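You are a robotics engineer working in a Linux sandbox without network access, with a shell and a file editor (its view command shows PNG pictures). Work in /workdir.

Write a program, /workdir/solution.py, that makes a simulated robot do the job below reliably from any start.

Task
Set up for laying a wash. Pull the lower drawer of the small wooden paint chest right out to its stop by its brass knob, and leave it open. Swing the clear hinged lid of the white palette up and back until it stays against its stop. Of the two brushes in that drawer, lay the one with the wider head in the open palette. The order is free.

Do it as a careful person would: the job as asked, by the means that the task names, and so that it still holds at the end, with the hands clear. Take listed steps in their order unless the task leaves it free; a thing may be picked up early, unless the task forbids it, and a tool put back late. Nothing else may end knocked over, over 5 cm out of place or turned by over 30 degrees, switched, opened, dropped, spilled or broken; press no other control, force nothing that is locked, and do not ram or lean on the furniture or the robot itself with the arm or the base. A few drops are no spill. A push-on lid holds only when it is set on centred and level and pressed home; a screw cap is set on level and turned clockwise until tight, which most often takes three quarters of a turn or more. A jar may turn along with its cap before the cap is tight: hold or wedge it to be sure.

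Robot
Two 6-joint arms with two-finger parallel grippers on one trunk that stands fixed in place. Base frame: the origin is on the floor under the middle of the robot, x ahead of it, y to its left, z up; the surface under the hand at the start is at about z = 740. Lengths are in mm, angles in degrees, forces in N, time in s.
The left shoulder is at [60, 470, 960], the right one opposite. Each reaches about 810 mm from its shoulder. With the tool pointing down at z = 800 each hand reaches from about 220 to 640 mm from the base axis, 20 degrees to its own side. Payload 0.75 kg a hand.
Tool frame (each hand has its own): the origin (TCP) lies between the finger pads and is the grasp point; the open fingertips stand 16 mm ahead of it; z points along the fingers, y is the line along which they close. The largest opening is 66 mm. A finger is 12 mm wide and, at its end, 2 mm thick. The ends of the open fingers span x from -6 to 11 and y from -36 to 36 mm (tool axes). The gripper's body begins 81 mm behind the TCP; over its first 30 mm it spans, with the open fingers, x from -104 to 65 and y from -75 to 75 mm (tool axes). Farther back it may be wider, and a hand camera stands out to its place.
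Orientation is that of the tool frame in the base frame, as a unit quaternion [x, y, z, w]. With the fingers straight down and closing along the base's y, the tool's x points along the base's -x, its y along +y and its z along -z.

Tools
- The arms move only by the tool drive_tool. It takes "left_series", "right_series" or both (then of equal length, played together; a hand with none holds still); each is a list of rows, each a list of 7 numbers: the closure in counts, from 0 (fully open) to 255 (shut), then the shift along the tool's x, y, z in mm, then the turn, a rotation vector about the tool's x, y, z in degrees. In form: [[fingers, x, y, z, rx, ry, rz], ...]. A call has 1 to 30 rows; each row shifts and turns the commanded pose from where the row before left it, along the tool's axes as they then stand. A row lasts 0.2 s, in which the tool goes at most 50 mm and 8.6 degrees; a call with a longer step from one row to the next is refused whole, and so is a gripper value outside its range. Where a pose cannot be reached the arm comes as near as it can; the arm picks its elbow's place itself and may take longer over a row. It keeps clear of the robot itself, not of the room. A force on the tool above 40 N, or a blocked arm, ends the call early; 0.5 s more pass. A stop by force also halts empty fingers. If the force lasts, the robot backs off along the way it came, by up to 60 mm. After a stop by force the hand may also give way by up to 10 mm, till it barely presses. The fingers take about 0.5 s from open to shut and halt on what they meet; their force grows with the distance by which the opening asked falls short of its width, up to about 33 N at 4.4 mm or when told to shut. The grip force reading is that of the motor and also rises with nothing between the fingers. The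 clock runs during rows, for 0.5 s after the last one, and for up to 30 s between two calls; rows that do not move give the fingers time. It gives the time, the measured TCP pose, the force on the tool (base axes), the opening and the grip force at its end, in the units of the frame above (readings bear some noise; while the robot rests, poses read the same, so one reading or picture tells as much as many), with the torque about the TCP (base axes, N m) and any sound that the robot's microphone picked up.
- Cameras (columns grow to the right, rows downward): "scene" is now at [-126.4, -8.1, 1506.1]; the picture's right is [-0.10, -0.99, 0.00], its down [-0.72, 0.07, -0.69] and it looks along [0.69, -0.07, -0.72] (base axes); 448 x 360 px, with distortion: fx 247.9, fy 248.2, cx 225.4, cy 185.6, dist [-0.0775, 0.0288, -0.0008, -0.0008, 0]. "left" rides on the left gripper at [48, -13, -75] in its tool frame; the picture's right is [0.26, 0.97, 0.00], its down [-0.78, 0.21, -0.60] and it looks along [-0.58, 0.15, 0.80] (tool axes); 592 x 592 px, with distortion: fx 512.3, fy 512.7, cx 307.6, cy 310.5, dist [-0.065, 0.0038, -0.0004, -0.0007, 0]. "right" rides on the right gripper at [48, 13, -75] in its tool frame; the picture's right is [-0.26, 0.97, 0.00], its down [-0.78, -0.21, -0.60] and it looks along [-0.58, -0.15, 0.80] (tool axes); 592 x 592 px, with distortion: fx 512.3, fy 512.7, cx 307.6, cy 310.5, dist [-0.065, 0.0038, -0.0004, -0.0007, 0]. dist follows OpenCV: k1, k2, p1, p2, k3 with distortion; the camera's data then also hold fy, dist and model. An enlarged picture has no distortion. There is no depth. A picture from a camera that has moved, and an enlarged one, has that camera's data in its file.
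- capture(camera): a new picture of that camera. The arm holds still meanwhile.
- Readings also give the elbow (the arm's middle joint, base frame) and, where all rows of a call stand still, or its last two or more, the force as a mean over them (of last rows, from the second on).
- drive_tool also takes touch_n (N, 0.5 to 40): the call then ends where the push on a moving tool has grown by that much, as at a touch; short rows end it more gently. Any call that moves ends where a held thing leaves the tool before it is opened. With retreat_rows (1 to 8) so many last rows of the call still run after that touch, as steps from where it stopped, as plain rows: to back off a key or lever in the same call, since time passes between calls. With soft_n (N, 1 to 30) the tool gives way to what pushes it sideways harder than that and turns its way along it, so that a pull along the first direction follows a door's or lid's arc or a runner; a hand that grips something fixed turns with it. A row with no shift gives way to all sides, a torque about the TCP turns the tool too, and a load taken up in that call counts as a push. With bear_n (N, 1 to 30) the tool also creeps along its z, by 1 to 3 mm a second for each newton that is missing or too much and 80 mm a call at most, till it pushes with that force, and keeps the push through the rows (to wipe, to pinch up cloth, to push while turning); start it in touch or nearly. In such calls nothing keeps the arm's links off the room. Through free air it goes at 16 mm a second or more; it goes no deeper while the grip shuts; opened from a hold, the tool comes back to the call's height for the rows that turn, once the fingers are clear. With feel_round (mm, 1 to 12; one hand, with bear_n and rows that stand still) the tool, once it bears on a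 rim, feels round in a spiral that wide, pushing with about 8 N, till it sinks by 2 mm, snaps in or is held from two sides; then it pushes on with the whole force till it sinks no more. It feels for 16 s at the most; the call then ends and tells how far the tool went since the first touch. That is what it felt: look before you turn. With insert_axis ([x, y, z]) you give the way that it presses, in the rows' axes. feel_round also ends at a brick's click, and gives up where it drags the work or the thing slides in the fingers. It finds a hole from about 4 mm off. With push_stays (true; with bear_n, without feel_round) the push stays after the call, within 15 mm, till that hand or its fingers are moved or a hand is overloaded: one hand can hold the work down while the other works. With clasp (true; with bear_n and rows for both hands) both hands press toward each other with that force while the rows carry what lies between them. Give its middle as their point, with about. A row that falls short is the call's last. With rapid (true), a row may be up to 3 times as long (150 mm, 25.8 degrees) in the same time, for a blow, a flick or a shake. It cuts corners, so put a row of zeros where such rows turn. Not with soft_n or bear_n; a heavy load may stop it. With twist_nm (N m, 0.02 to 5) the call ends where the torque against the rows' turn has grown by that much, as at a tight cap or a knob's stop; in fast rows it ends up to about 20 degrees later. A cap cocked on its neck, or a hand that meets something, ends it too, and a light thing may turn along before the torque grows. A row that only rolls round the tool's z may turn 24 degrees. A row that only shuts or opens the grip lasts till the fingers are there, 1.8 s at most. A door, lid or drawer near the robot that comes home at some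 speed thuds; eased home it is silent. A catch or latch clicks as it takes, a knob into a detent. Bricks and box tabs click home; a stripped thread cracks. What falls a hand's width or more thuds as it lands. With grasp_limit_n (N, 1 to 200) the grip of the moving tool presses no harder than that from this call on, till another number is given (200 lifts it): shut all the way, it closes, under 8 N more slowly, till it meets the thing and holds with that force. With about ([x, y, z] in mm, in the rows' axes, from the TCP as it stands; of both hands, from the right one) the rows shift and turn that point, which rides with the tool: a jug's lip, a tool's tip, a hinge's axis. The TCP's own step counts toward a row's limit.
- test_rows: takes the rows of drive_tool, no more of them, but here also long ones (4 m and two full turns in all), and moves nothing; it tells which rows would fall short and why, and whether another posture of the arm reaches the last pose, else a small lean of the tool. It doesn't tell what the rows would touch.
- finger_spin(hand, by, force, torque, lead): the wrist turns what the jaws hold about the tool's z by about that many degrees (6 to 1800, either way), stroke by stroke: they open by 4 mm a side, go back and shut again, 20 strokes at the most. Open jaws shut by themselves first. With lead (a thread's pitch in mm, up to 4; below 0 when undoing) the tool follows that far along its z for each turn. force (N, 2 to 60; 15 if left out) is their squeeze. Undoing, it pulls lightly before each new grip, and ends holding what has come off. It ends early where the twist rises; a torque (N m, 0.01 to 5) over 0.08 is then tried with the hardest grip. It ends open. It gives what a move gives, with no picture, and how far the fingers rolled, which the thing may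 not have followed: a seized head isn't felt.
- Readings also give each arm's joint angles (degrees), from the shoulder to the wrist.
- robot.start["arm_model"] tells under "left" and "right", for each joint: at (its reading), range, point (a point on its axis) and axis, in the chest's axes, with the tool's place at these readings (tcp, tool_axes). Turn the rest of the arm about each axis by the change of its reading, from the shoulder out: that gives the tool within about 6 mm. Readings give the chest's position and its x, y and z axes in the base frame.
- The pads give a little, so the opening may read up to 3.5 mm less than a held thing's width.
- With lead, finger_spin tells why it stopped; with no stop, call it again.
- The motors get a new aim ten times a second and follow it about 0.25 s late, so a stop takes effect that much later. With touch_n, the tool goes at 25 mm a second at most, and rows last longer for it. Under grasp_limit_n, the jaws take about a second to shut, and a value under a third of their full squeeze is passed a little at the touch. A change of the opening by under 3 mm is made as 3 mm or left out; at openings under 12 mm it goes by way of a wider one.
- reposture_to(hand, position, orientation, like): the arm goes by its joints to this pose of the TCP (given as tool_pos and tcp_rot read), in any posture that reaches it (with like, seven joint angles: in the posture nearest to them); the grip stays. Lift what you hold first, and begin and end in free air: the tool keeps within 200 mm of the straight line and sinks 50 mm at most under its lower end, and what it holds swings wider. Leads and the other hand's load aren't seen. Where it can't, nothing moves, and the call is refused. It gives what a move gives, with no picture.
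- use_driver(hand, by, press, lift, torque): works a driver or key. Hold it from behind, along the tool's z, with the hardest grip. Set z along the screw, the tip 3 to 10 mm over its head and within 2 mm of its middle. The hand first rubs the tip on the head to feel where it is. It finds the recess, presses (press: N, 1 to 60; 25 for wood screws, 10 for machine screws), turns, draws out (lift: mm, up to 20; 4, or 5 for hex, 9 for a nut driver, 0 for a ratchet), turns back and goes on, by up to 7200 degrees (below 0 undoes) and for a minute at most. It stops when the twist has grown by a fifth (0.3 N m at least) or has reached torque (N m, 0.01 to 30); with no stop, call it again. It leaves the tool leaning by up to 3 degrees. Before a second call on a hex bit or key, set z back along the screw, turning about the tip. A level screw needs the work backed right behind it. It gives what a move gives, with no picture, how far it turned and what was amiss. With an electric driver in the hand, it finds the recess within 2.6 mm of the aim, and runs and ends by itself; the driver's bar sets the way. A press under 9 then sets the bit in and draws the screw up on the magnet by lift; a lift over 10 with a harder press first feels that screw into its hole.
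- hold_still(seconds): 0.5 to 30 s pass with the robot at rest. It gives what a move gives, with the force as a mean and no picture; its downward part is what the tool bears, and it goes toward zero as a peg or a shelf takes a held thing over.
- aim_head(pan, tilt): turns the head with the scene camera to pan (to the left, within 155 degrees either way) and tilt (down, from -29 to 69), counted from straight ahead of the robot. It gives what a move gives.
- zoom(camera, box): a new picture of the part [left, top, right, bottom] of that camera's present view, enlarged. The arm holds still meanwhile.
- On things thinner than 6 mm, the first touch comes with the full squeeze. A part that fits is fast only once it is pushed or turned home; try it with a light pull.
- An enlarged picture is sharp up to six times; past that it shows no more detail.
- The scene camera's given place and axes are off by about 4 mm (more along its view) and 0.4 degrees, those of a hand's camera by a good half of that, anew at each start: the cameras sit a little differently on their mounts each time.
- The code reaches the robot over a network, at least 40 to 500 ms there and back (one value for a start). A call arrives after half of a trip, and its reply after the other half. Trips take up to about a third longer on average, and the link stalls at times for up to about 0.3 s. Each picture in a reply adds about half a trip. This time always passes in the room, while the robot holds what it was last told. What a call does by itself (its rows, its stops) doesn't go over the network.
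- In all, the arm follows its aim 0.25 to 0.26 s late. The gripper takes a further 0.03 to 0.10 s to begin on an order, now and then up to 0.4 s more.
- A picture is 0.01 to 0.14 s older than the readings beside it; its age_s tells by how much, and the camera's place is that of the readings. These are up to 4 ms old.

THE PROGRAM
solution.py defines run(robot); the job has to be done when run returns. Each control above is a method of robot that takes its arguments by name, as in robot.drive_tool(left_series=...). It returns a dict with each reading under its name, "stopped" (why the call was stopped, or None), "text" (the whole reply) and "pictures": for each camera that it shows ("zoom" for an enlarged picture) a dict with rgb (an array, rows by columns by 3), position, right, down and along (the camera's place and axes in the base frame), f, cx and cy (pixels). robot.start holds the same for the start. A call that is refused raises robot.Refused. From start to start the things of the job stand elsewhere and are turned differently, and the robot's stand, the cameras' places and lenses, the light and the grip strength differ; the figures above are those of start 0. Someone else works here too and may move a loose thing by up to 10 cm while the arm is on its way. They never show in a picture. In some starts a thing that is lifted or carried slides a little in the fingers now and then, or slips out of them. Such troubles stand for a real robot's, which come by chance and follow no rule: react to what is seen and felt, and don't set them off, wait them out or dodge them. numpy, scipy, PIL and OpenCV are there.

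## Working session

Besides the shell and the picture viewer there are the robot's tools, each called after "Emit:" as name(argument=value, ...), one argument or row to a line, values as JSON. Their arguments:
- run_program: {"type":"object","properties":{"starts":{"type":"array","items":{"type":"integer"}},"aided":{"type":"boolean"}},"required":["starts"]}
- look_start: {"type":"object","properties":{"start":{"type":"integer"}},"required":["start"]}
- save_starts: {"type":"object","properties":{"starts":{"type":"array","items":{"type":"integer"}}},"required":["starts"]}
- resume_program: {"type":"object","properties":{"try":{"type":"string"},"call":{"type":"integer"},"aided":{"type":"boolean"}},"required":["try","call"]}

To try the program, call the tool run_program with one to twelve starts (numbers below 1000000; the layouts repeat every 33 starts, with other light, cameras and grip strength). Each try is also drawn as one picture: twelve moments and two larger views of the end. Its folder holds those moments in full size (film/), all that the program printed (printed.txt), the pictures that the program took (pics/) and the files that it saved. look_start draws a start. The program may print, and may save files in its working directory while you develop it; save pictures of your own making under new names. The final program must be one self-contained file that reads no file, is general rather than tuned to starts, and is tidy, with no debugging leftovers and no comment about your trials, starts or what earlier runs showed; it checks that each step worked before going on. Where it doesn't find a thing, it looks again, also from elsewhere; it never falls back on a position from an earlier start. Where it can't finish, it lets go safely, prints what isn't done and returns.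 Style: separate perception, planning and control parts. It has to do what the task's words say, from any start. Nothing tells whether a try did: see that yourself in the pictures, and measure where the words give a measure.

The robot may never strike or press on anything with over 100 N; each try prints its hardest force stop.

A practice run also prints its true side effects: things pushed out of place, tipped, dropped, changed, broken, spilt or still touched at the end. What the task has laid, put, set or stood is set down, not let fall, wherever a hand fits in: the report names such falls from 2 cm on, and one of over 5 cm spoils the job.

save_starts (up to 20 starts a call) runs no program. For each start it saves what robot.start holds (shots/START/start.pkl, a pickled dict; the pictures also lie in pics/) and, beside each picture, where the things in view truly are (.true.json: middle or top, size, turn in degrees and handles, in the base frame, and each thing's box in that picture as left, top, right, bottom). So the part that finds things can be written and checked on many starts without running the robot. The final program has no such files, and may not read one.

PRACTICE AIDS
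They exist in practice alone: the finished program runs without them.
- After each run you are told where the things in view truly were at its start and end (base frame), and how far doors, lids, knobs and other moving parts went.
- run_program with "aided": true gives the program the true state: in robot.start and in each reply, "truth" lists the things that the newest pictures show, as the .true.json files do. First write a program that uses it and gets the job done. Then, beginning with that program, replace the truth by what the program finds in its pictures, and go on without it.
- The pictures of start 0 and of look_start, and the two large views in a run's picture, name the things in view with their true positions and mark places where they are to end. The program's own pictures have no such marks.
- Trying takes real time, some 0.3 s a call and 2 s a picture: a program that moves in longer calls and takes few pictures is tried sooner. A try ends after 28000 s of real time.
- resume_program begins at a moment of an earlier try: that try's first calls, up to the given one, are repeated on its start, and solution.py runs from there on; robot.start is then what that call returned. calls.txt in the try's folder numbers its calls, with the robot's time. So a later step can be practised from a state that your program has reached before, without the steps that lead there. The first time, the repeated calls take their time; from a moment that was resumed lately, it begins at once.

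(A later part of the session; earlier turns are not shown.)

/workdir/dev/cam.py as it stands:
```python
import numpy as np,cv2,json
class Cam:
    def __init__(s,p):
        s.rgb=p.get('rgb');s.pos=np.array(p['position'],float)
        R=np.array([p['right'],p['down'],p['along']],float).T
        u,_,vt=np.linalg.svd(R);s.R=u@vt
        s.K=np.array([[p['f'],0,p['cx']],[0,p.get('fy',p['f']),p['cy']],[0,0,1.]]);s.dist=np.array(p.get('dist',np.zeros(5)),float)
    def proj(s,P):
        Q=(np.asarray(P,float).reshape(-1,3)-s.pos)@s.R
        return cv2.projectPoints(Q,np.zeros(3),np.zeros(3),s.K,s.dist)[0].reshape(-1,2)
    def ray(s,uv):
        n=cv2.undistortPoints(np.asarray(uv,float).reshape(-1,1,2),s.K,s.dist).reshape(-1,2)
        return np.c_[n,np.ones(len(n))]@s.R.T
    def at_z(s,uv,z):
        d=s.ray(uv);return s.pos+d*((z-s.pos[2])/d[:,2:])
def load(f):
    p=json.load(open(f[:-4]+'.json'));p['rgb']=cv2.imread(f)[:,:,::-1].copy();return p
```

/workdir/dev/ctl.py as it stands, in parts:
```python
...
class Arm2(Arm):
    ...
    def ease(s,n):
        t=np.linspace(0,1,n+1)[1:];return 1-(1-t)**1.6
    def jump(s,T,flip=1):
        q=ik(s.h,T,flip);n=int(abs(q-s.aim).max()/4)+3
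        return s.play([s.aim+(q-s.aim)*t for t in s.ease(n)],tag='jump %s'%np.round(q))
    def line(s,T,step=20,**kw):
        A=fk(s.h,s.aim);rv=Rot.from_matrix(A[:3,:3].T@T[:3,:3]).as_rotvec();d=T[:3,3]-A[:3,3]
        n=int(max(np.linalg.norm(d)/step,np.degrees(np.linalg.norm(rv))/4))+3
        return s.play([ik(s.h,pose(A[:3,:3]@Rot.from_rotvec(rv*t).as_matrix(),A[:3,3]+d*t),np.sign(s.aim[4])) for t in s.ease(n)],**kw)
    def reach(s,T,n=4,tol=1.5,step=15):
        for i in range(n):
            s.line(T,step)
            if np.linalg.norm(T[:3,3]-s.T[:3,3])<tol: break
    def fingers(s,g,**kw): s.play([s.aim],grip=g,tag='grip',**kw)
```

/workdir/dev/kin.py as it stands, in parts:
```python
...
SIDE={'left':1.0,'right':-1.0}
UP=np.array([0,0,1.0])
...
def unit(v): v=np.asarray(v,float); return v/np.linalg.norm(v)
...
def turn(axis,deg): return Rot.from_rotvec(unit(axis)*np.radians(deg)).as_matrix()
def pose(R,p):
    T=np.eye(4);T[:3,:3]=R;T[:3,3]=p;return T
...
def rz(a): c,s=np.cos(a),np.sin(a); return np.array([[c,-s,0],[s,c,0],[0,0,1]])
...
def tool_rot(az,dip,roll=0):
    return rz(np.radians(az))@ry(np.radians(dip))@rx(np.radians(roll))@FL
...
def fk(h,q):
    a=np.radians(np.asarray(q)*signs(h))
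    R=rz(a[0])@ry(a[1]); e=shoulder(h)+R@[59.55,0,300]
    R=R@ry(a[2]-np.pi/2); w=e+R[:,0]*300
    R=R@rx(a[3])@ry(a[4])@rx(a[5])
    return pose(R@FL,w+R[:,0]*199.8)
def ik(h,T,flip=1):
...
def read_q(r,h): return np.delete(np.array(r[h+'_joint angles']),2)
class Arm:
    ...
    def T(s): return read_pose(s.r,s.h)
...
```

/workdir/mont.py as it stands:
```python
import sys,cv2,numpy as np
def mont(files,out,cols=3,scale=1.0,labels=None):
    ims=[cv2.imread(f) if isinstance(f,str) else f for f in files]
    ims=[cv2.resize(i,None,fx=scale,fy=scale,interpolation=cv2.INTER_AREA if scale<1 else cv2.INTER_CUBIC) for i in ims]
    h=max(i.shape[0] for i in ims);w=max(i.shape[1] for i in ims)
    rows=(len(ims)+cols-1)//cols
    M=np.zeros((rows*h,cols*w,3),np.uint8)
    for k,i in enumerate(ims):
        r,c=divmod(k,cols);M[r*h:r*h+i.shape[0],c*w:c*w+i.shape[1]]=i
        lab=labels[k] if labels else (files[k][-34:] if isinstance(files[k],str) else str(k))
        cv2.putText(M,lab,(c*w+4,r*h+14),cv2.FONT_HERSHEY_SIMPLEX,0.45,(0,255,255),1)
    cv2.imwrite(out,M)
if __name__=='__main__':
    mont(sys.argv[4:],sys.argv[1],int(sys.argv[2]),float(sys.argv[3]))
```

Emit:
run_program(
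  starts=[16],
  aided=true,
)

```text
start 16: the program ran to its end; ended at 109 s after 48 calls; force stops 0; side effects: lower drawer was not taken as far as it goes; picture: runs/011_start16/film.png
truly, at the start (base frame, mm): lower paint drawer middle [784.0, -241.0, 769.0], slid to 0.0 (shut 0.0, open 155.0); palette lid middle [403.0, 29.0, 784.0], turned to -0.0 degrees (shut 0.0, open 109.0); palette middle [404.0, 32.0, 756.0], turned -110.0 degrees
truly, at the end (base frame, mm): lower paint drawer middle [784.0, -241.0, 769.0], slid to 0.0 (shut 0.0, open 155.0); palette lid middle [403.0, 29.0, 784.0], turned to -0.0 degrees (shut 0.0, open 109.0); palette middle [404.0, 32.0, 756.0], turned -110.0 degrees
truly, parts that move: lower paint drawer slides from 0 (shut) to 155 (open) mm: 0 at the start, 0 to 0 on the way, 0 at the end; palette lid turns from 0 (shut) to 109 (open) degrees: -0 at the start, -0 to -0 on the way, -0 at the end
...........................................................................................................................................................................................................................................................................................................................................................................................................................................................................................................................................................................................................................................................................................................................................................................................................................................................................................................................................................................................................................................................................................................................................................................................................................................................................................................................................................................................................................................................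........................................................................................................................................................................................................................................................................................................................................................................................................................................................................................................................................................................................................................................................................................................................................................................................................................................................................................................................................................................................................................................................................................................................................
```

```bash
cd /workdir; d=$(ls -d runs/* | tail -1); python3 - <<E
import cv2,glob,numpy as np
from mont import mont
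fs=sorted(glob.glob('$d/pics/*.png'))[3:]
print(fs)
mont([cv2.imread(f)[::-1,::-1] for f in [fs[i] for i in (0,2,3,4,5,6)]],'v/a.png',3,1)
E
```

```text
['runs/011_start16/pics/010_right.png', 'runs/011_start16/pics/013_right.png', 'runs/011_start16/pics/024_right.png', 'runs/011_start16/pics/030_right.png', 'runs/011_start16/pics/042_left.png', 'runs/011_start16/pics/047_left.png', 'runs/011_start16/pics/053_left.png', 'runs/011_start16/pics/057_left.png', 'runs/011_start16/pics/062_zoom.png', 'runs/011_start16/pics/063_zoom.png']
```

View /workdir/v/a.png

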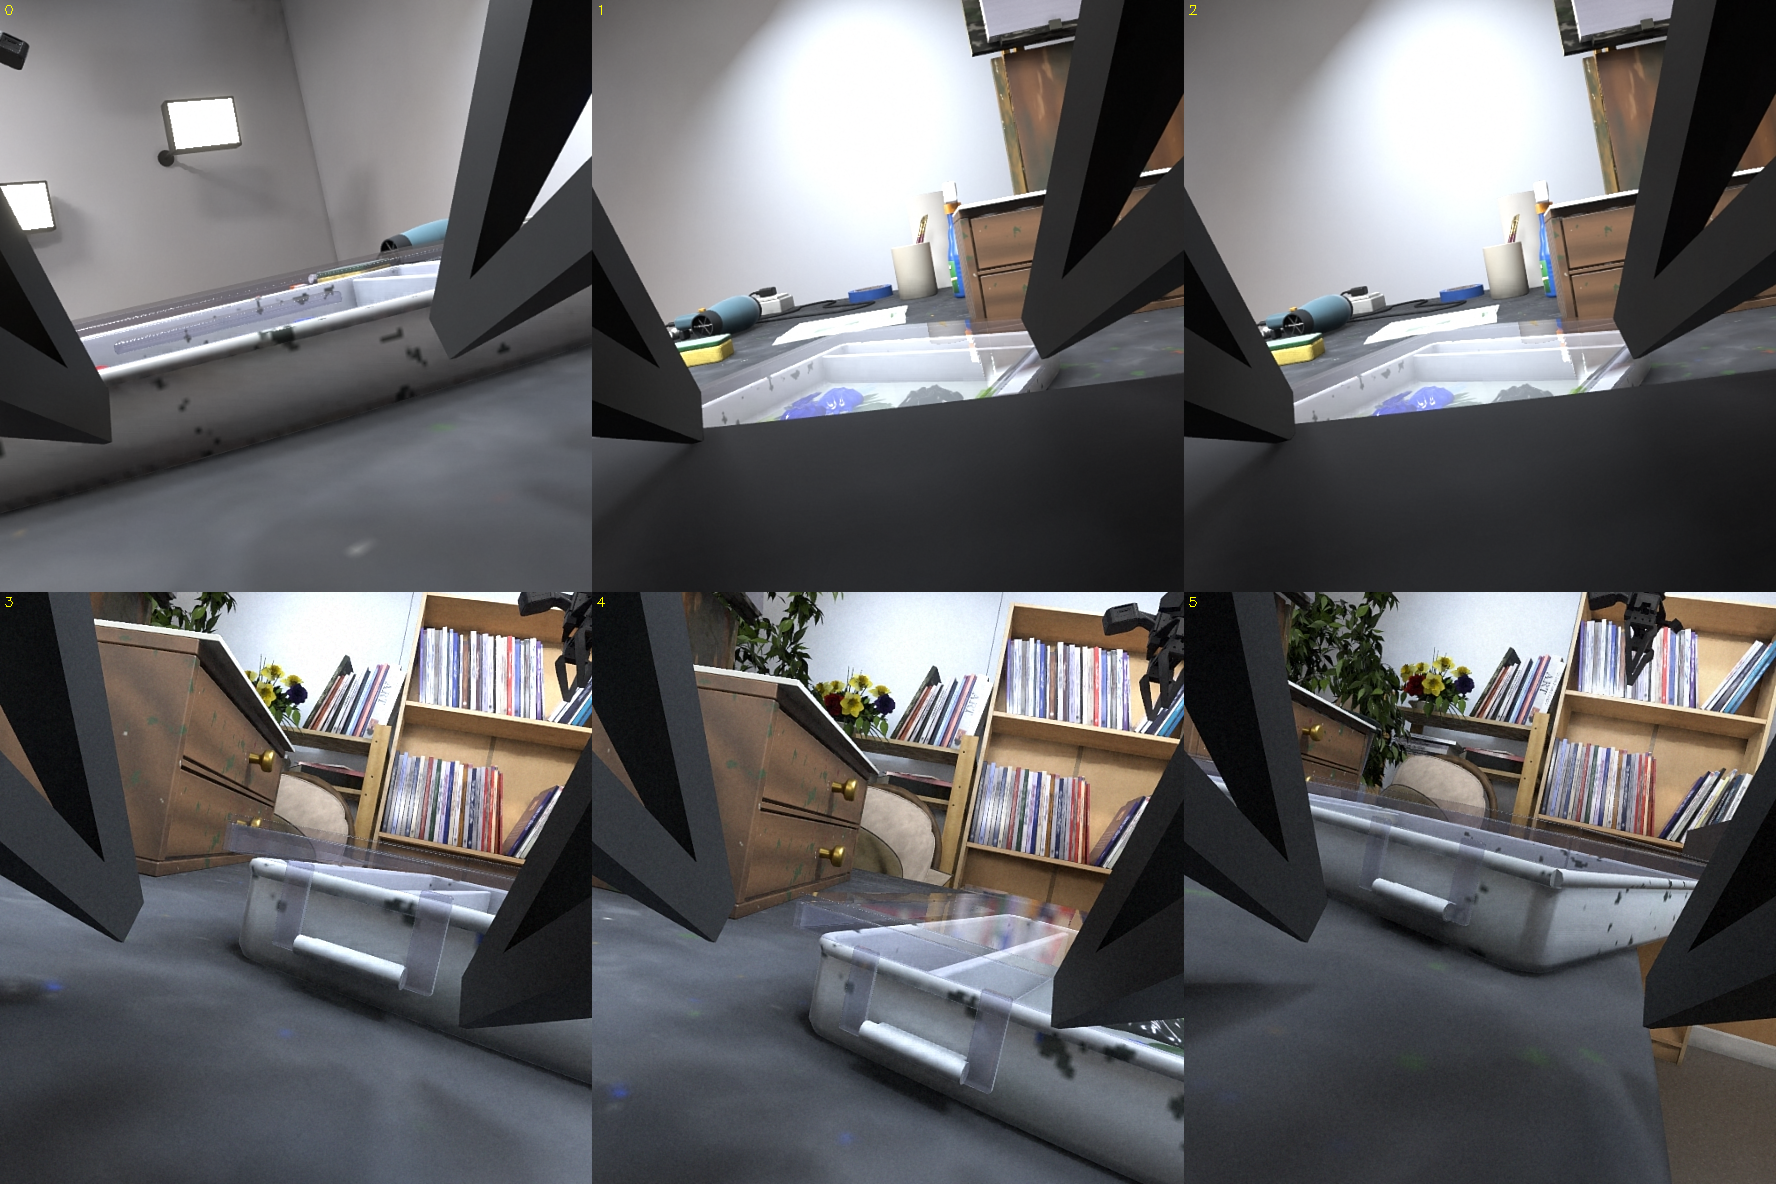

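```bash
cd /workdir
cat > solution.py <<'E'
import sys;sys.path.insert(0,'/workdir/dev')
from ctl import *
from cam import *
def log(s,t):
    x=[l for l in s.r['text'].split('\n') if not l.startswith(('left_','right_','clock','chest','head','left joints','right joints'))]
    if x: print(x)
Arm2.log=log
def run(robot):
    tr={t['name']:t for t in robot.start['truth']}
    L=tr['palette lid'];piv=np.array(L['pivot']);hd=np.array(L['handles'][0]);out=unit((hd-piv)*[1,1,0]);az=np.degrees(np.arctan2(-out[1],-out[0]))
    b=Arm2(robot,'left');b.jump(pose(tool_rot(0,90),[330,600,1080]),1)
    a=Arm2(robot,'right')
    def st(tag):
        r=robot.capture(camera='right');print(tag,a.r['right_tool_pos'],a.r['right_contact_force'],[(t['centre'],t.get('now'),t.get('tilt')) for t in r['truth'] if 'palette' in t['name']])
        return [t['now'] for t in r['truth'] if t['name']=='palette lid'][0]
    R=tool_rot(az,20,90)
    def tip(p,R): return pose(R,p-R@[0,-33*np.sign(R[2,1]),16])
    a.jump(tip(hd+out*30+UP*150,R),-1)
    d=-4
    a.reach(tip(hd+out*25-UP*18,R))
    a.reach(tip(hd+out*d-UP*18,R))
    a.line(tip(hd+out*(d-3)+UP*28,R),5);st('slow')
    a.r=robot.hold_still(seconds=30);st('held')
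    for dz in (25,49,75):
        a.line(tip(hd+out*d-UP*24,R),5)
        a.line(tip(hd+out*d-UP*20,R),5)
        v=R.T@(UP*dz-out*dz*.15)
        a.r=robot.drive_tool(right_series=[[0]+v.tolist()+[0,0,0]]*(2 if dz<30 else 1),rapid=dz>49);a.aim=a.q;log(a,'')
        if st(dz)>0: break
    ax=np.cross(out,UP)
    for th in (20,30,40):
        a.line(tip(piv+turn(ax,th)@(hd-out*10-piv),R),5);st(th)
E
```

```text
(no output)
```

Emit:
run_program(
  starts=[16,17],
  aided=true,
)

```text
start 16: the program ran to its end; ended at 83 s after 28 calls; force stops 0; side effects: lower drawer was not taken as far as it goes; picture: runs/012_start16/film.png
truly, at the start (base frame, mm): lower paint drawer middle [784.0, -241.0, 769.0], slid to 0.0 (shut 0.0, open 155.0); palette lid middle [403.0, 29.0, 784.0], turned to -0.0 degrees (shut 0.0, open 109.0); palette middle [404.0, 32.0, 756.0], turned -110.0 degrees
truly, at the end (base frame, mm): lower paint drawer middle [784.0, -241.0, 769.0], slid to 0.0 (shut 0.0, open 155.0); palette lid middle [408.0, 58.0, 784.0], turned to -0.0 degrees (shut 0.0, open 109.0); palette middle [409.0, 61.0, 756.0], turned -113.0 degrees
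truly, parts that move: lower paint drawer slides from 0 (shut) to 155 (open) mm: 0 at the start, 0 to 0 on the way, 0 at the end; palette lid turns from 0 (shut) to 109 (open) degrees: -0 at the start, -0 to -0 on the way, -0 at the end; upper paint drawer slides from 0 (shut) to 155 (open) mm: 0 at the start, 0 to 0 on the way, 0 at the end
slow [363.8, -79.1, 834.1] [8.0, 7.8, -17.0] [([404.0, 34.0, 799.0], 0.0, None), ([404.0, 33.0, 771.0], None, 8)]
held [363.2, -80.0, 838.0] [1.9, 2.4, -8.9] [([404.0, 34.0, 800.0], 0.0, None), ([404.0, 33.0, 772.0], None, 8)]
25 [366.8, -77.7, 829.8] [8.7, 8.0, -16.5] [([406.0, 37.0, 796.0], 0.0, None), ([406.0, 37.0, 768.0], None, 6)]
49 [366.9, -76.8, 827.6] [8.4, 6.8, -17.0] [([405.0, 38.0, 796.0], 0.0, None), ([405.0, 38.0, 768.0], None, 6)]
75 [368.4, -76.6, 854.5] [9.3, 7.7, -13.1] [([405.0, 38.0, 808.0], 0.0, None), ([404.0, 35.0, 780.0], None, 13)]
20 [368.4, -53.5, 898.8] [-2.7, -3.9, -12.4] [([407.0, 55.0, 827.0], 0.0, None), ([403.0, 46.0, 800.0], None, 25)]
30 [378.2, -34.1, 927.2] [-1.3, -2.2, -12.4] [([412.0, 68.0, 838.0], 0.0, None), ([407.0, 56.0, 813.0], None, 34)]
40 [392.1, -10.8, 960.7] [-1.2, -2.8, -10.0] [([408.0, 58.0, 784.0], -0.0, None), ([409.0, 61.0, 756.0], None, 0)]

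start 17: the program ran to its end; ended at 81 s after 31 calls; force stops 0; side effects: palette tipped; palette was pushed out of place; palette lid is still touched; lower drawer was not taken as far as it goes; picture: runs/012_start17/film.png
truly, at the start (base frame, mm): lower paint drawer middle [784.0, -341.0, 769.0], slid to 0.0 (shut 0.0, open 155.0); palette lid middle [380.0, 41.0, 784.0], turned to -0.0 degrees (shut 0.0, open 109.0); palette middle [380.0, 44.0, 756.0], turned -93.0 degrees
truly, at the end (base frame, mm): lower paint drawer middle [784.0, -341.0, 769.0], slid to 0.0 (shut 0.0, open 155.0); palette lid middle [394.0, 104.0, 843.0], turned to 0.0 degrees (shut 0.0, open 109.0); palette middle [395.0, 89.0, 819.0], turned -89.0 degrees
truly, parts that move: lower paint drawer slides from 0 (shut) to 155 (open) mm: 0 at the start, 0 to 0 on the way, 0 at the end; palette lid turns from 0 (shut) to 109 (open) degrees: -0 at the start, -0 to -0 on the way, 0 at the end; upper paint drawer slides from 0 (shut) to 155 (open) mm: 0 at the start, 0 to 0 on the way, 0 at the end
slow [369.3, -74.4, 831.8] [9.0, 6.9, -15.9] [([379.0, 43.0, 791.0], 0.0, None), ([380.0, 44.0, 763.0], None, 4)]
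held [368.7, -74.3, 837.1] [2.7, 1.8, -8.9] [([380.0, 44.0, 793.0], 0.0, None), ([380.0, 45.0, 765.0], None, 5)]
25 [372.7, -74.9, 824.1] [11.1, 7.1, -16.7] [([382.0, 45.0, 787.0], 0.0, None), ([383.0, 47.0, 759.0], None, 1)]
49 [372.6, -72.2, 824.4] [9.6, 6.1, -16.1] [([385.0, 49.0, 786.0], 0.0, None), ([385.0, 52.0, 758.0], None, 1)]
75 [372.0, -69.1, 851.2] [10.8, 7.0, -13.5] [([387.0, 54.0, 799.0], 0.0, None), ([387.0, 53.0, 771.0], None, 8)]
20 [372.8, -48.1, 900.9] [1.3, -0.2, -13.1] [([389.0, 70.0, 820.0], 0.0, None), ([389.0, 63.0, 793.0], None, 21)]
30 [375.7, -27.4, 926.3] [0.4, -2.1, -13.2] [([392.0, 86.0, 831.0], 0.0, None), ([392.0, 75.0, 805.0], None, 28)]
40 [378.1, -0.3, 955.0] [0.1, -1.2, -12.9] [([394.0, 104.0, 843.0], 0.0, None), ([395.0, 89.0, 819.0], None, 38)]
```

```bash
cd /workdir
cat > solution.py <<'E'
import sys;sys.path.insert(0,'/workdir/dev')
from ctl import *
from cam import *
Arm2.log=lambda s,t:None
def run(robot):
    b=Arm2(robot,'left');b.jump(pose(tool_rot(0,90),[330,600,1080]),1)
    a=Arm2(robot,'right')
    cam=Cam(robot.start['pictures']['scene'])
    p=cam.pos+cam.R[:,2]*620
    x=-cam.R[:,2];z=-cam.R[:,0]
    R0=np.array([x,np.cross(z,x),z]).T
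    for g,roll in((0,180),(255,180),(0,90)):
        R=R0@rz(np.radians(roll));T=pose(R,p);print(np.round(ik('right',T,1)))
        a.jump(T,1);a.fingers(g)
        u,v=cam.proj(p-z*70)[0];robot.zoom(camera='scene',box=[u-50,v-40,u+50,v+40])
    a.jump(pose(tool_rot(0,90),[330,-600,1080]),1)
    robot.aim_head(pan=0,tilt=69);robot.capture(camera='scene')
E
python3 - <<'E'
import cv2,numpy as np
from mont import mont
d='runs/011_start16/pics/'
ims=[cv2.imread(d+'042_left.png')[::-1,::-1][210:420,200:500],cv2.imread(d+'010_right.png')[::-1,::-1][250:460,90:390]]
mont(ims,'v/a.png',2,3)
E
```

```text
(no output)
```

Emit:
run_program(
  starts=[16],
  aided=true,
)

```text
start 16: the program ran to its end; ended at 38 s after 15 calls; force stops 0; side effects: lower drawer was not taken as far as it goes; picture: runs/013_start16/film.png
truly, at the start (base frame, mm): lower paint drawer middle [784.0, -241.0, 769.0], slid to 0.0 (shut 0.0, open 155.0); palette lid middle [403.0, 29.0, 784.0], turned to -0.0 degrees (shut 0.0, open 109.0); palette middle [404.0, 32.0, 756.0], turned -110.0 degrees
truly, at the end (base frame, mm): lower paint drawer middle [784.0, -241.0, 769.0], slid to 0.0 (shut 0.0, open 155.0); palette lid middle [403.0, 29.0, 784.0], turned to -0.0 degrees (shut 0.0, open 109.0); palette middle [404.0, 32.0, 756.0], turned -110.0 degrees
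truly, parts that move: lower paint drawer slides from 0 (shut) to 155 (open) mm: 0 at the start, 0 to 0 on the way, 0 at the end; palette lid turns from 0 (shut) to 109 (open) degrees: -0 at the start, -0 to -0 on the way, -0 at the end
[ 51.  14. 119. 130.  55. 173.]
[ 51.  14. 119. 130.  55. 173.]
[ 51.  14. 119. 130.  55.  83.]
```

```bash
cd /workdir; d=$(ls -d runs/* | tail -1); python3 - <<E
import cv2,numpy as np,glob,json
from mont import mont
fs=sorted(glob.glob('$d/pics/*zoom.png'))
f=json.load(open(fs[0][:-3]+'json'))['f'];s=2.5/(f/620);print(f,s)
mont([(255*(cv2.imread(x)[:,100:370]/255.)**.55).astype(np.uint8) for x in fs],'v/b.png',3,s)
E
```

```text
1039.4 1.4912449490090436
```

View /workdir/v/a.png

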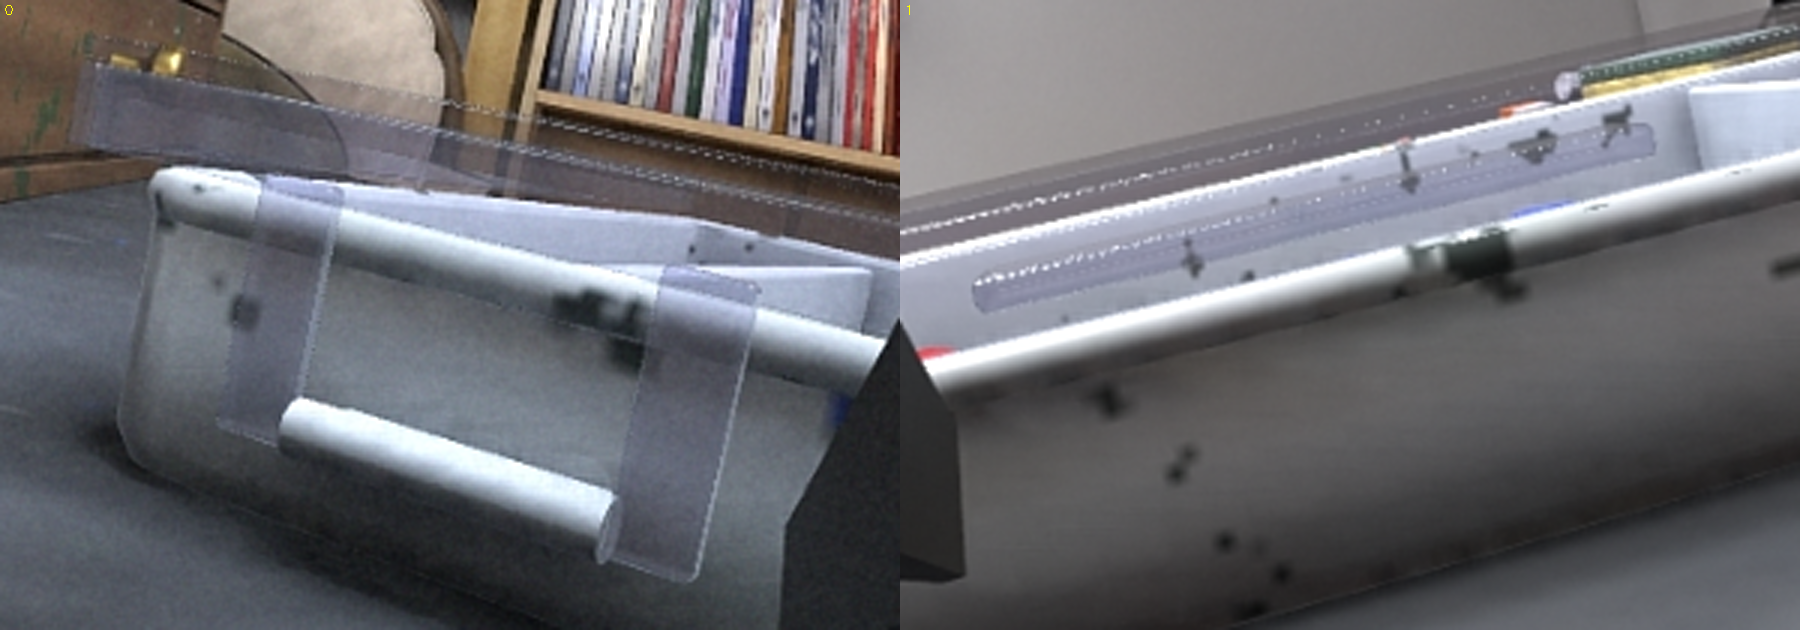

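View /workdir/v/b.png

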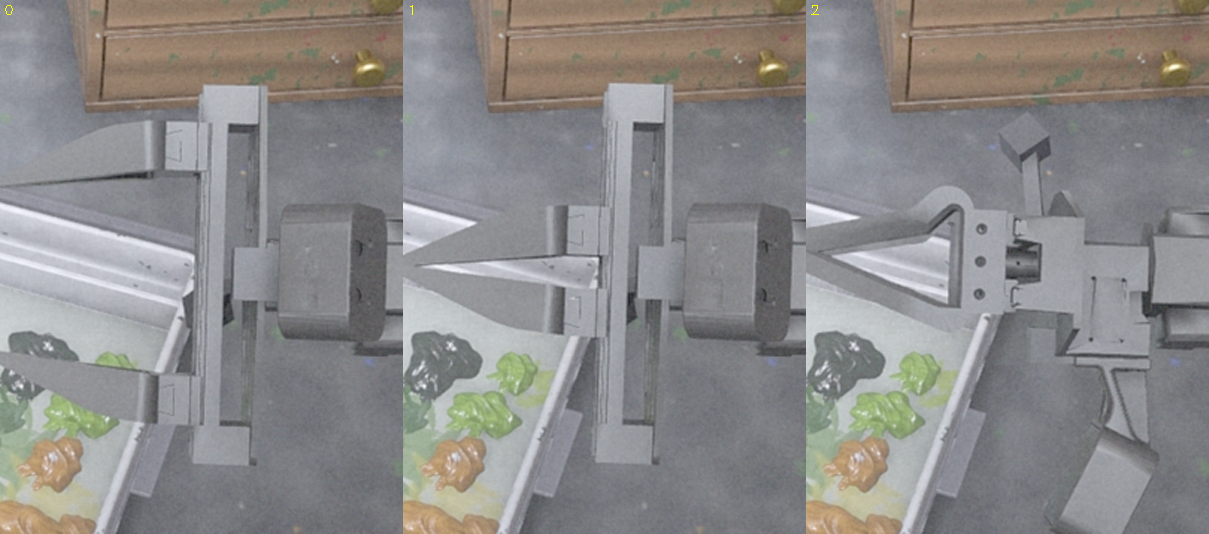

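```bash
cd /workdir
cat > solution.py <<'E'
import sys;sys.path.insert(0,'/workdir/dev')
from ctl import *
from cam import *
def log(s,t):
    x=[l for l in s.r['text'].split('\n') if not l.startswith(('left_','right_','clock','chest','head','left joints','right joints'))]
    if x: print(x)
Arm2.log=log
def run(robot):
    tr={t['name']:t for t in robot.start['truth']}
    L=tr['palette lid'];piv=np.array(L['pivot']);hd=np.array(L['handles'][0]);out=unit((hd-piv)*[1,1,0]);az=np.degrees(np.arctan2(-out[1],-out[0]))
    c=np.array(tr['palette']['centre'])*[1,1,0];side=np.cross(UP,out)
    b=Arm2(robot,'left');b.jump(pose(tool_rot(0,90),[330,500,1080]),1)
    a=Arm2(robot,'right')
    def st(tag):
        t=robot.capture(camera='right')['truth'];r=a.r if a.r['clock']>b.r['clock'] else b.r
        print(tag,r['right_tool_pos'],r['right_contact_force'],r['right_torque'],r['left_contact_force'],[(t['centre'],t.get('now',t.get('tilt'))) for t in t if 'palette' in t['name']])
    def at(p,R,y=0): return pose(R,p-R@[0,y,16])
    Rb=tool_rot(az+180+25,30);pb=c-out*107+side*42+UP*758
    b.jump(at(pb-out*30+UP*150,Rb),-1);b.fingers(255);b.reach(at(pb-out*25,Rb))
    R=tool_rot(az+11,25);w=46;pa=c+out*107+side*42+UP*757
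    a.jump(at(pa+out*30+UP*150,R,-w/2),-1);a.fingers(255*(1-w/66));a.reach(at(pa+out*35,R,-w/2));print(a.r['right_gripper_width'])
    b.line(at(pb,Rb),5);a.line(at(pa,R,-w/2),5);st('touch')
    for d in (4,8):
        b.line(at(pb+out*d,Rb),5,free=False);a.line(at(pa-out*d,R,-w/2),5,free=False);st(d)
    for ph in (5,10,15,20,25,30,35,40):
        if not a.line(at(pa-out*d,turn(-out,ph)@R,-w/2),5,free=False): break
        st(ph)
E
```

```text
(no output)
```

Emit:
run_program(
  starts=[16],
  aided=true,
)

```text
start 16: the program ran to its end; ended at 65 s after 38 calls; force stops 0; side effects: palette is still touched; palette lid is still touched; lower drawer was not taken as far as it goes; picture: runs/014_start16/film.png
truly, at the start (base frame, mm): lower paint drawer middle [784.0, -241.0, 769.0], slid to 0.0 (shut 0.0, open 155.0); palette lid middle [403.0, 29.0, 784.0], turned to -0.0 degrees (shut 0.0, open 109.0); palette middle [404.0, 32.0, 756.0], turned -110.0 degrees
truly, at the end (base frame, mm): lower paint drawer middle [784.0, -241.0, 769.0], slid to 0.0 (shut 0.0, open 155.0); palette lid middle [416.0, 34.0, 797.0], turned to 0.0 degrees (shut 0.0, open 109.0); palette middle [416.0, 33.0, 769.0], turned -109.0 degrees; sponge middle [780.0, 370.0, 756.0]; upper paint drawer middle [784.0, -241.0, 835.0], slid to 0.0 (shut 0.0, open 155.0); test board middle [805.0, -237.0, 890.0], turned -175.0 degrees
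truly, parts that move: lower paint drawer slides from 0 (shut) to 155 (open) mm: 0 at the start, 0 to 0 on the way, 0 at the end; palette lid turns from 0 (shut) to 109 (open) degrees: -0 at the start, -0 to -0 on the way, 0 at the end; upper paint drawer slides from 0 (shut) to 155 (open) mm: 0 at the start, 0 to 0 on the way, 0 at the end
46.0
touch [381.4, -94.6, 766.4] [-10.1, -9.6, 8.5] [0.39, -0.03, 0.13] [-6.5, 3.3, 6.5] [([404.0, 31.0, 784.0], -0.0), ([405.0, 34.0, 756.0], 0)]
4 [383.3, -90.7, 765.1] [-10.7, -12.7, 11.7] [0.29, 0.09, 0.28] [9.8, 0.6, -8.4] [([407.0, 34.0, 784.0], -0.0), ([408.0, 37.0, 756.0], 0)]
8 [384.6, -88.3, 762.4] [-13.3, -14.1, 10.0] [0.38, -0.07, -0.07] [0.7, 6.2, -3.9] [([407.0, 34.0, 784.0], -0.0), ([408.0, 36.0, 756.0], 0)]
5 [383.3, -87.6, 761.2] [-10.5, -7.3, 6.8] [-0.43, -0.11, -0.3] [1.3, 4.1, -4.1] [([407.0, 34.0, 784.0], 0.0), ([408.0, 37.0, 757.0], 0)]
10 [384.3, -87.7, 761.9] [-13.3, -9.9, 9.2] [-0.47, -0.07, -0.4] [1.8, 4.1, -4.9] [([408.0, 34.0, 786.0], 0.0), ([409.0, 36.0, 758.0], 1)]
15 [385.3, -88.1, 764.9] [-12.3, -7.6, 7.5] [-0.42, -0.13, -0.33] [2.3, 4.5, -3.3] [([409.0, 34.0, 788.0], 0.0), ([410.0, 36.0, 761.0], 2)]
20 [385.9, -88.3, 766.7] [-11.0, -7.3, 6.7] [-0.43, -0.14, -0.1] [2.3, 4.0, -4.3] [([410.0, 34.0, 790.0], 0.0), ([411.0, 35.0, 762.0], 3)]
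25 [387.4, -88.8, 768.4] [-12.0, -7.8, 8.8] [-0.43, -0.2, -0.36] [3.0, 3.0, -3.5] [([411.0, 34.0, 792.0], 0.0), ([412.0, 35.0, 764.0], 4)]
30 [388.2, -89.1, 769.2] [-9.6, -6.6, 6.8] [-0.5, -0.27, -0.15] [2.7, 3.4, -3.1] [([412.0, 34.0, 793.0], 0.0), ([413.0, 34.0, 765.0], 5)]
35 [389.4, -89.9, 770.0] [-13.8, -8.5, 9.0] [-0.4, -0.24, -0.31] [3.3, 3.0, -4.2] [([413.0, 33.0, 794.0], 0.0), ([414.0, 34.0, 766.0], 5)]
40 [392.7, -90.2, 774.9] [-12.7, -11.1, 12.6] [-1.05, -0.51, -0.38] [3.9, 3.3, -3.3] [([416.0, 34.0, 797.0], 0.0), ([416.0, 33.0, 769.0], 7)]
```

```bash
cd /workdir; d=$(ls -d runs/* | tail -1); python3 - <<E
import cv2,glob,numpy as np
from mont import mont
fs=sorted(glob.glob('$d/pics/*right.png'))[1:]
mont([cv2.imread(fs[i])[::-1,::-1][130:530] for i in (2,5,9)],'v/a.png',3,1)
E
```

```text
(no output)
```

View /workdir/v/a.png

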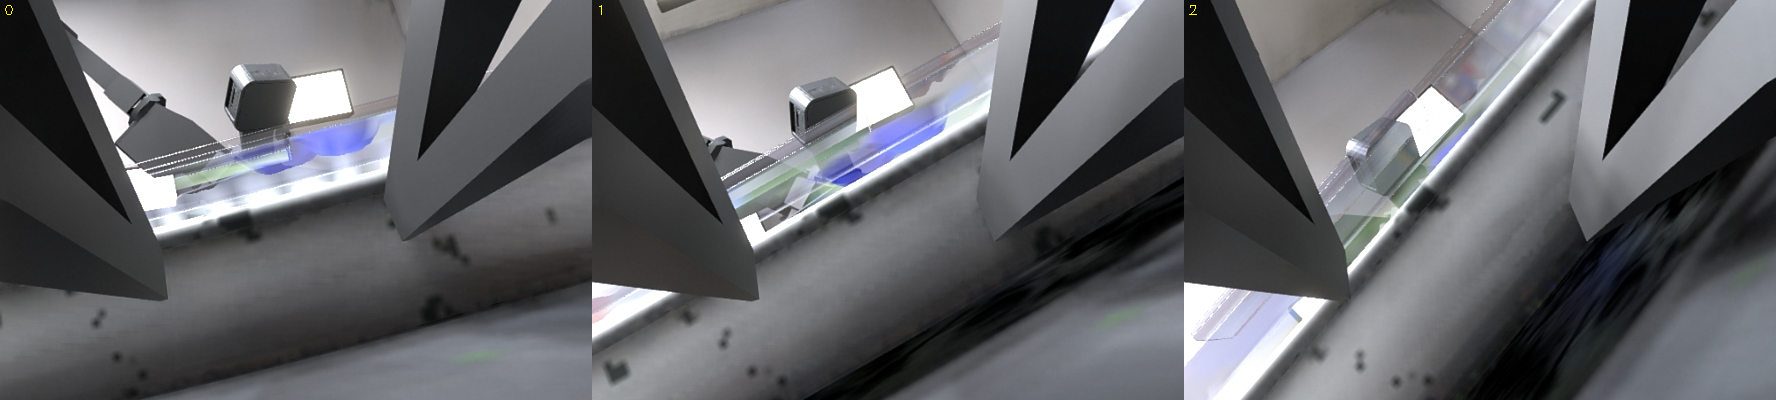

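```bash
cd /workdir
cat > solution.py <<'E'
import sys;sys.path.insert(0,'/workdir/dev')
from ctl import *
from cam import *
def log(s,t):
    x=[l for l in s.r['text'].split('\n') if not l.startswith(('left_','right_','clock','chest','head','left joints','right joints'))]
    if x: print(x)
Arm2.log=log
def run(robot):
    tr={t['name']:t for t in robot.start['truth']}
    L=tr['palette lid'];piv=np.array(L['pivot']);hd=np.array(L['handles'][0]);out=unit((hd-piv)*[1,1,0])
    c=np.array(tr['palette']['centre'])*[1,1,0];side=np.cross(UP,out);side*=np.sign(side[1]);az=np.degrees(np.arctan2(side[1],side[0]))
    b=Arm2(robot,'left');b.jump(pose(tool_rot(0,90),[330,500,1080]),1)
    a=Arm2(robot,'right')
    def st(tag):
        t=robot.capture(camera='right')['truth'];r=robot.hold_still(seconds=.5)
        i=lambda v:np.round(v).astype(int)
        print(tag,'R',i(r['right_tool_pos']-fk('right',a.aim)[:3,3]),i(r['right_mean force']),'L',i(r['left_tool_pos']-fk('left',b.aim)[:3,3]),i(r['left_mean force']),[(*i(t['centre']).tolist(),t.get('now',t.get('tilt'))) for t in t if 'palette' in t['name']])
    def at(p,R,y=0): return pose(R,p-R@[0,y,16])
    Rb=tool_rot(az+180+15,25);pb=c+out*80+side*156+UP*758
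    b.jump(at(pb+side*30+UP*150,Rb),-1);b.fingers(255);b.reach(at(pb+side*25,Rb))
    R=tool_rot(az-15,25);pa=c+out*80-side*161+UP*780
    a.jump(at(pa-side*30+UP*150,R),-1);a.fingers(255);a.reach(at(pa-side*25,R))
    for d in (-10,0,6,12,18):
        b.line(at(pb-side*d,Rb),5,free=False);a.line(at(pa+side*d,R),5,free=False);st(d)
    for z in (5,10,15,20,25,30,40,50):
        if not a.line(at(pa+side*d+UP*z,R),5,free=False): break
        st(z)
    robot.capture(camera='scene')
E
```

```text
(no output)
```

Emit:
run_program(
  starts=[18],
  aided=true,
)

```text
start 18: the program ran to its end; ended at 97 s after 57 calls; force stops 1, the hardest at 40 N; side effects: palette was pushed out of place; palette is still touched; palette lid is still touched; lower drawer was not taken as far as it goes; picture: runs/015_start18/film.png
truly, at the start (base frame, mm): lower paint drawer middle [734.0, -291.0, 769.0], slid to 0.0 (shut 0.0, open 155.0); palette lid middle [468.0, 75.0, 784.0], turned to -0.0 degrees (shut 0.0, open 109.0); palette middle [471.0, 76.0, 756.0], turned -173.0 degrees
truly, at the end (base frame, mm): lower paint drawer middle [734.0, -291.0, 769.0], slid to 0.0 (shut 0.0, open 155.0); palette lid middle [459.0, 82.0, 804.0], turned to 0.0 degrees (shut 0.0, open 109.0); palette middle [463.0, 79.0, 776.0], turned -178.0 degrees; sponge middle [730.0, 320.0, 756.0]; upper paint drawer middle [734.0, -291.0, 835.0], slid to 0.0 (shut 0.0, open 155.0); test board middle [755.0, -287.0, 890.0], turned -175.0 degrees; paint chest middle [767.0, -288.0, 814.0], turned -175.0 degrees; pencil middle [640.0, 590.0, 744.0], turned -172.0 degrees
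truly, parts that move: lower paint drawer slides from 0 (shut) to 155 (open) mm: 0 at the start, 0 to 0 on the way, 0 at the end; palette lid turns from 0 (shut) to 109 (open) degrees: -0 at the start, -0 to -0 on the way, 0 at the end; upper paint drawer slides from 0 (shut) to 155 (open) mm: 0 at the start, 0 to 0 on the way, 0 at the end
['stops so far: 1, the hardest at 40 N', 'stopped in row 2 (left hand): the force on the tool passed its limit at 40 N (the readings are from after the stop); the commanded pose is now the measured one']
['stops so far: 1, the hardest at 40 N']
['stops so far: 1, the hardest at 40 N']
['stops so far: 1, the hardest at 40 N']
['stops so far: 1, the hardest at 40 N']
['stops so far: 1, the hardest at 40 N']
-10 R [1 0 1] [-10  -6   7] L [2 2 2] [-6  8 13] [(468, 75, 784, -0.0), (471, 76, 756, 0)]
['stops so far: 1, the hardest at 40 N']
['stops so far: 1, the hardest at 40 N']
0 R [ 1 -1  0] [-9 -8  8] L [1 1 2] [-7  4  6] [(467, 80, 784, -0.0), (470, 81, 756, 0)]
['stops so far: 1, the hardest at 40 N']
['stops so far: 1, the hardest at 40 N']
6 R [ 4 -5 -1] [ -9 -13   8] L [1 1 2] [-6  4  8] [(467, 81, 784, -0.0), (470, 82, 756, 0)]
['stops so far: 1, the hardest at 40 N']
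['stops so far: 1, the hardest at 40 N']
12 R [ 9 -9 -3] [ -8 -17   7] L [3 8 1] [-10  16  14] [(467, 82, 784, -0.0), (470, 82, 756, 0)]
['stops so far: 1, the hardest at 40 N']
['stops so far: 1, the hardest at 40 N']
18 R [ 12 -15  -4] [ -8 -23   8] L [ 7 14  0] [-13  25  16] [(465, 82, 784, -0.0), (468, 82, 756, 0)]
['stops so far: 1, the hardest at 40 N']
5 R [ 10 -15 -11] [ 10 -12 -13] L [ 7 13  0] [-11  23  15] [(465, 81, 784, -0.0), (468, 81, 756, 0)]
['stops so far: 1, the hardest at 40 N']
10 R [ 10 -15 -11] [ 12 -10 -14] L [ 7 14  0] [-10  23  16] [(463, 80, 784, -0.0), (466, 80, 756, 0)]
['stops so far: 1, the hardest at 40 N']
15 R [  9 -15 -14] [ 10 -11 -15] L [ 8 13  0] [-9 22 16] [(460, 78, 784, 0.0), (463, 78, 756, 0)]
['stops so far: 1, the hardest at 40 N']
20 R [  8 -15 -13] [ 12  -9 -15] L [ 8 13  0] [-9 22 15] [(459, 79, 787, 0.0), (463, 78, 760, 1)]
['stops so far: 1, the hardest at 40 N']
25 R [  8 -14 -12] [ 10 -10 -14] L [ 8 13  0] [-9 22 16] [(459, 79, 790, 0.0), (462, 78, 762, 2)]
['stops so far: 1, the hardest at 40 N']
30 R [  8 -13 -12] [ 11  -8 -14] L [ 8 13  0] [-8 21 16] [(460, 80, 793, 0.0), (463, 78, 765, 3)]
['stops so far: 1, the hardest at 40 N']
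40 R [  8 -12 -10] [ 12  -7 -13] L [ 8 13  0] [-7 21 15] [(460, 81, 798, 0.0), (463, 79, 771, 5)]
['stops so far: 1, the hardest at 40 N']
50 R [  6 -10  -8] [ 12  -5 -13] L [ 8 12  0] [-7 20 15] [(460, 82, 804, 0.0), (463, 79, 776, 7)]
```

```bash
cd /workdir
sed -i 's/t=np.linspace(0,1,n+1)\[1:\];return 1-(1-t)\*\*1.6/t=np.linspace(0,1,n+2)[1:];return t*t*(3-2*t)/' dev/ctl.py
cat >> dev/ctl.py <<'E'
def quiet(s,t):
    x=[l for l in s.r['text'].split('\n') if not l.startswith(('left_','right_','clock','chest','head','left joints','right joints','stops so'))]
    if x: print(x)
def state(robot,tag,a,b):
    t=robot.capture(camera=a.h)['truth'];r=robot.hold_still(seconds=.5)
    i=lambda v:np.round(v).astype(int)
    print(tag,*[f"{x.h[0]} {i(r[x.h+'_tool_pos']-fk(x.h,x.aim)[:3,3])} F{i(r[x.h+'_mean force'])}" for x in (a,b)],'dq',np.round(read_q(r,a.h)-a.aim,1)[3:],[(*i(t['centre']).tolist(),t.get('now',t.get('tilt'))) for t in t if 'palette' in t['name']])
    return ([x['now'] for x in t if x['name']=='palette lid']+[0])[0]
E
cat > solution.py <<'E'
import sys;sys.path.insert(0,'/workdir/dev')
from ctl import *
from cam import *
Arm2.log=quiet
def run(robot):
    tr={t['name']:t for t in robot.start['truth']}
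    L=tr['palette lid'];piv=np.array(L['pivot']);hd=np.array(L['handles'][0]);out=unit((hd-piv)*[1,1,0]);az=np.degrees(np.arctan2(-out[1],-out[0]))
    c=np.array(tr['palette']['centre'])*[1,1,0];side=np.cross(UP,out)
    b=Arm2(robot,'left');b.jump(pose(tool_rot(0,90),[330,500,1080]),1)
    a=Arm2(robot,'right')
    st=lambda t:state(robot,t,a,b)
    def at(p,R,y=0): return pose(R,p-R@[0,y,16])
    Rb=tool_rot(az+180+10,30);pb=c-out*107+side*38+UP*760
    b.jump(at(pb-out*30+UP*150,Rb),-1);b.fingers(255);b.reach(at(pb-out*25,Rb))
    R=tool_rot(az+14,25);w=40;pa=c+out*107+side*38+UP*758
    a.jump(at(pa+out*30+UP*150,R,-w/2),-1);a.fingers(255*(1-w/66));a.reach(at(pa+out*35,R,-w/2))
    for d in (0,10,20):
        b.line(at(pb+out*d,Rb),5,free=False);a.line(at(pa-out*d+UP*d*.2,R,-w/2),5,free=False);st(d)
    for ph in (5,10,15,20,25,30,35,40):
        if not a.line(at(pa-out*d+UP*d*.2,turn(-out,ph)@R,-w/2),5,free=False): break
        st(ph)
E
```

```text
(no output)
```

Emit:
run_program(
  starts=[16],
  aided=true,
)

```text
start 16: the program ran to its end; ended at 85 s after 49 calls; force stops 0; side effects: palette is still touched; lower drawer was not taken as far as it goes; picture: runs/016_start16/film.png
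truly, at the start (base frame, mm): lower paint drawer middle [784.0, -241.0, 769.0], slid to 0.0 (shut 0.0, open 155.0); palette lid middle [403.0, 29.0, 784.0], turned to -0.0 degrees (shut 0.0, open 109.0); palette middle [404.0, 32.0, 756.0], turned -110.0 degrees
truly, at the end (base frame, mm): lower paint drawer middle [784.0, -241.0, 769.0], slid to 0.0 (shut 0.0, open 155.0); palette lid middle [421.0, 41.0, 798.0], turned to 2.6 degrees (shut 0.0, open 109.0); palette middle [420.0, 39.0, 766.0], turned -112.0 degrees; sponge middle [780.0, 370.0, 756.0]; upper paint drawer middle [784.0, -241.0, 835.0], slid to 0.0 (shut 0.0, open 155.0); test board middle [805.0, -237.0, 890.0], turned -175.0 degrees
truly, parts that move: lower paint drawer slides from 0 (shut) to 155 (open) mm: 0 at the start, 0 to 0 on the way, 0 at the end; palette lid turns from 0 (shut) to 109 (open) degrees: -0 at the start, -0 to 2.6 on the way, 2.6 at the end; upper paint drawer slides from 0 (shut) to 155 (open) mm: 0 at the start, 0 to 0 on the way, 0 at the end
0 r [ 1 -1  2] F[-9 -8  8] l [-3  0 -3] F[ 6 -1 -5] dq [ 0.3 -0.   0.1] [(404, 31, 784, -0.0), (405, 33, 756, 0)]
10 r [ 1 -5 -2] F[-14 -17  10] l [ 6 11 -3] F[-3 11  0] dq [-0.1  0.1  0.4] [(409, 35, 784, -0.0), (410, 38, 756, 0)]
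20 r [  2 -10  -6] F[-17 -24  10] l [18 20 -3] F[ 1 17  4] dq [-0.4  0.4  0.4] [(414, 38, 784, 0.0), (415, 40, 756, 0)]
5 r [ 1 -9 -8] F[-16 -19   8] l [18 19 -3] F[ 2 15  4] dq [-0.7  0.5  0.2] [(414, 38, 785, 0.0), (415, 41, 757, 0)]
10 r [-1 -8 -8] F[-17 -18   8] l [18 20 -3] F[ 3 15  3] dq [-1.1  0.2  0.7] [(414, 39, 786, 0.0), (415, 41, 759, 1)]
15 r [-1 -8 -7] F[-13 -16   8] l [18 20 -4] F[ 3 15  3] dq [-1.1  0.2  0.5] [(415, 39, 788, 0.0), (416, 41, 760, 2)]
20 r [-1 -8 -6] F[-17 -17   9] l [18 19 -4] F[ 3 15  2] dq [-0.7  0.2 -0.5] [(416, 39, 790, 0.1), (417, 40, 762, 3)]
25 r [ 0 -8 -5] F[-18 -18  10] l [18 20 -4] F[ 4 15  2] dq [-1.   0.2 -1. ] [(417, 39, 791, 0.3), (418, 40, 762, 3)]
30 r [-1 -7 -6] F[-17 -18   9] l [18 20 -4] F[ 4 15  2] dq [-1.2  0.1 -0.2] [(418, 39, 792, 1.0), (418, 40, 762, 3)]
35 r [-1 -7 -6] F[-18 -17   9] l [18 19 -4] F[ 4 15  2] dq [-1.   0.4  0.5] [(418, 40, 795, 2.6), (418, 40, 762, 3)]
40 r [ 1 -7  0] F[-21 -22  16] l [18 20 -5] F[ 4 15  1] dq [-1.  -0.4 -0. ] [(420, 41, 798, 2.6), (420, 39, 765, 5)]
```

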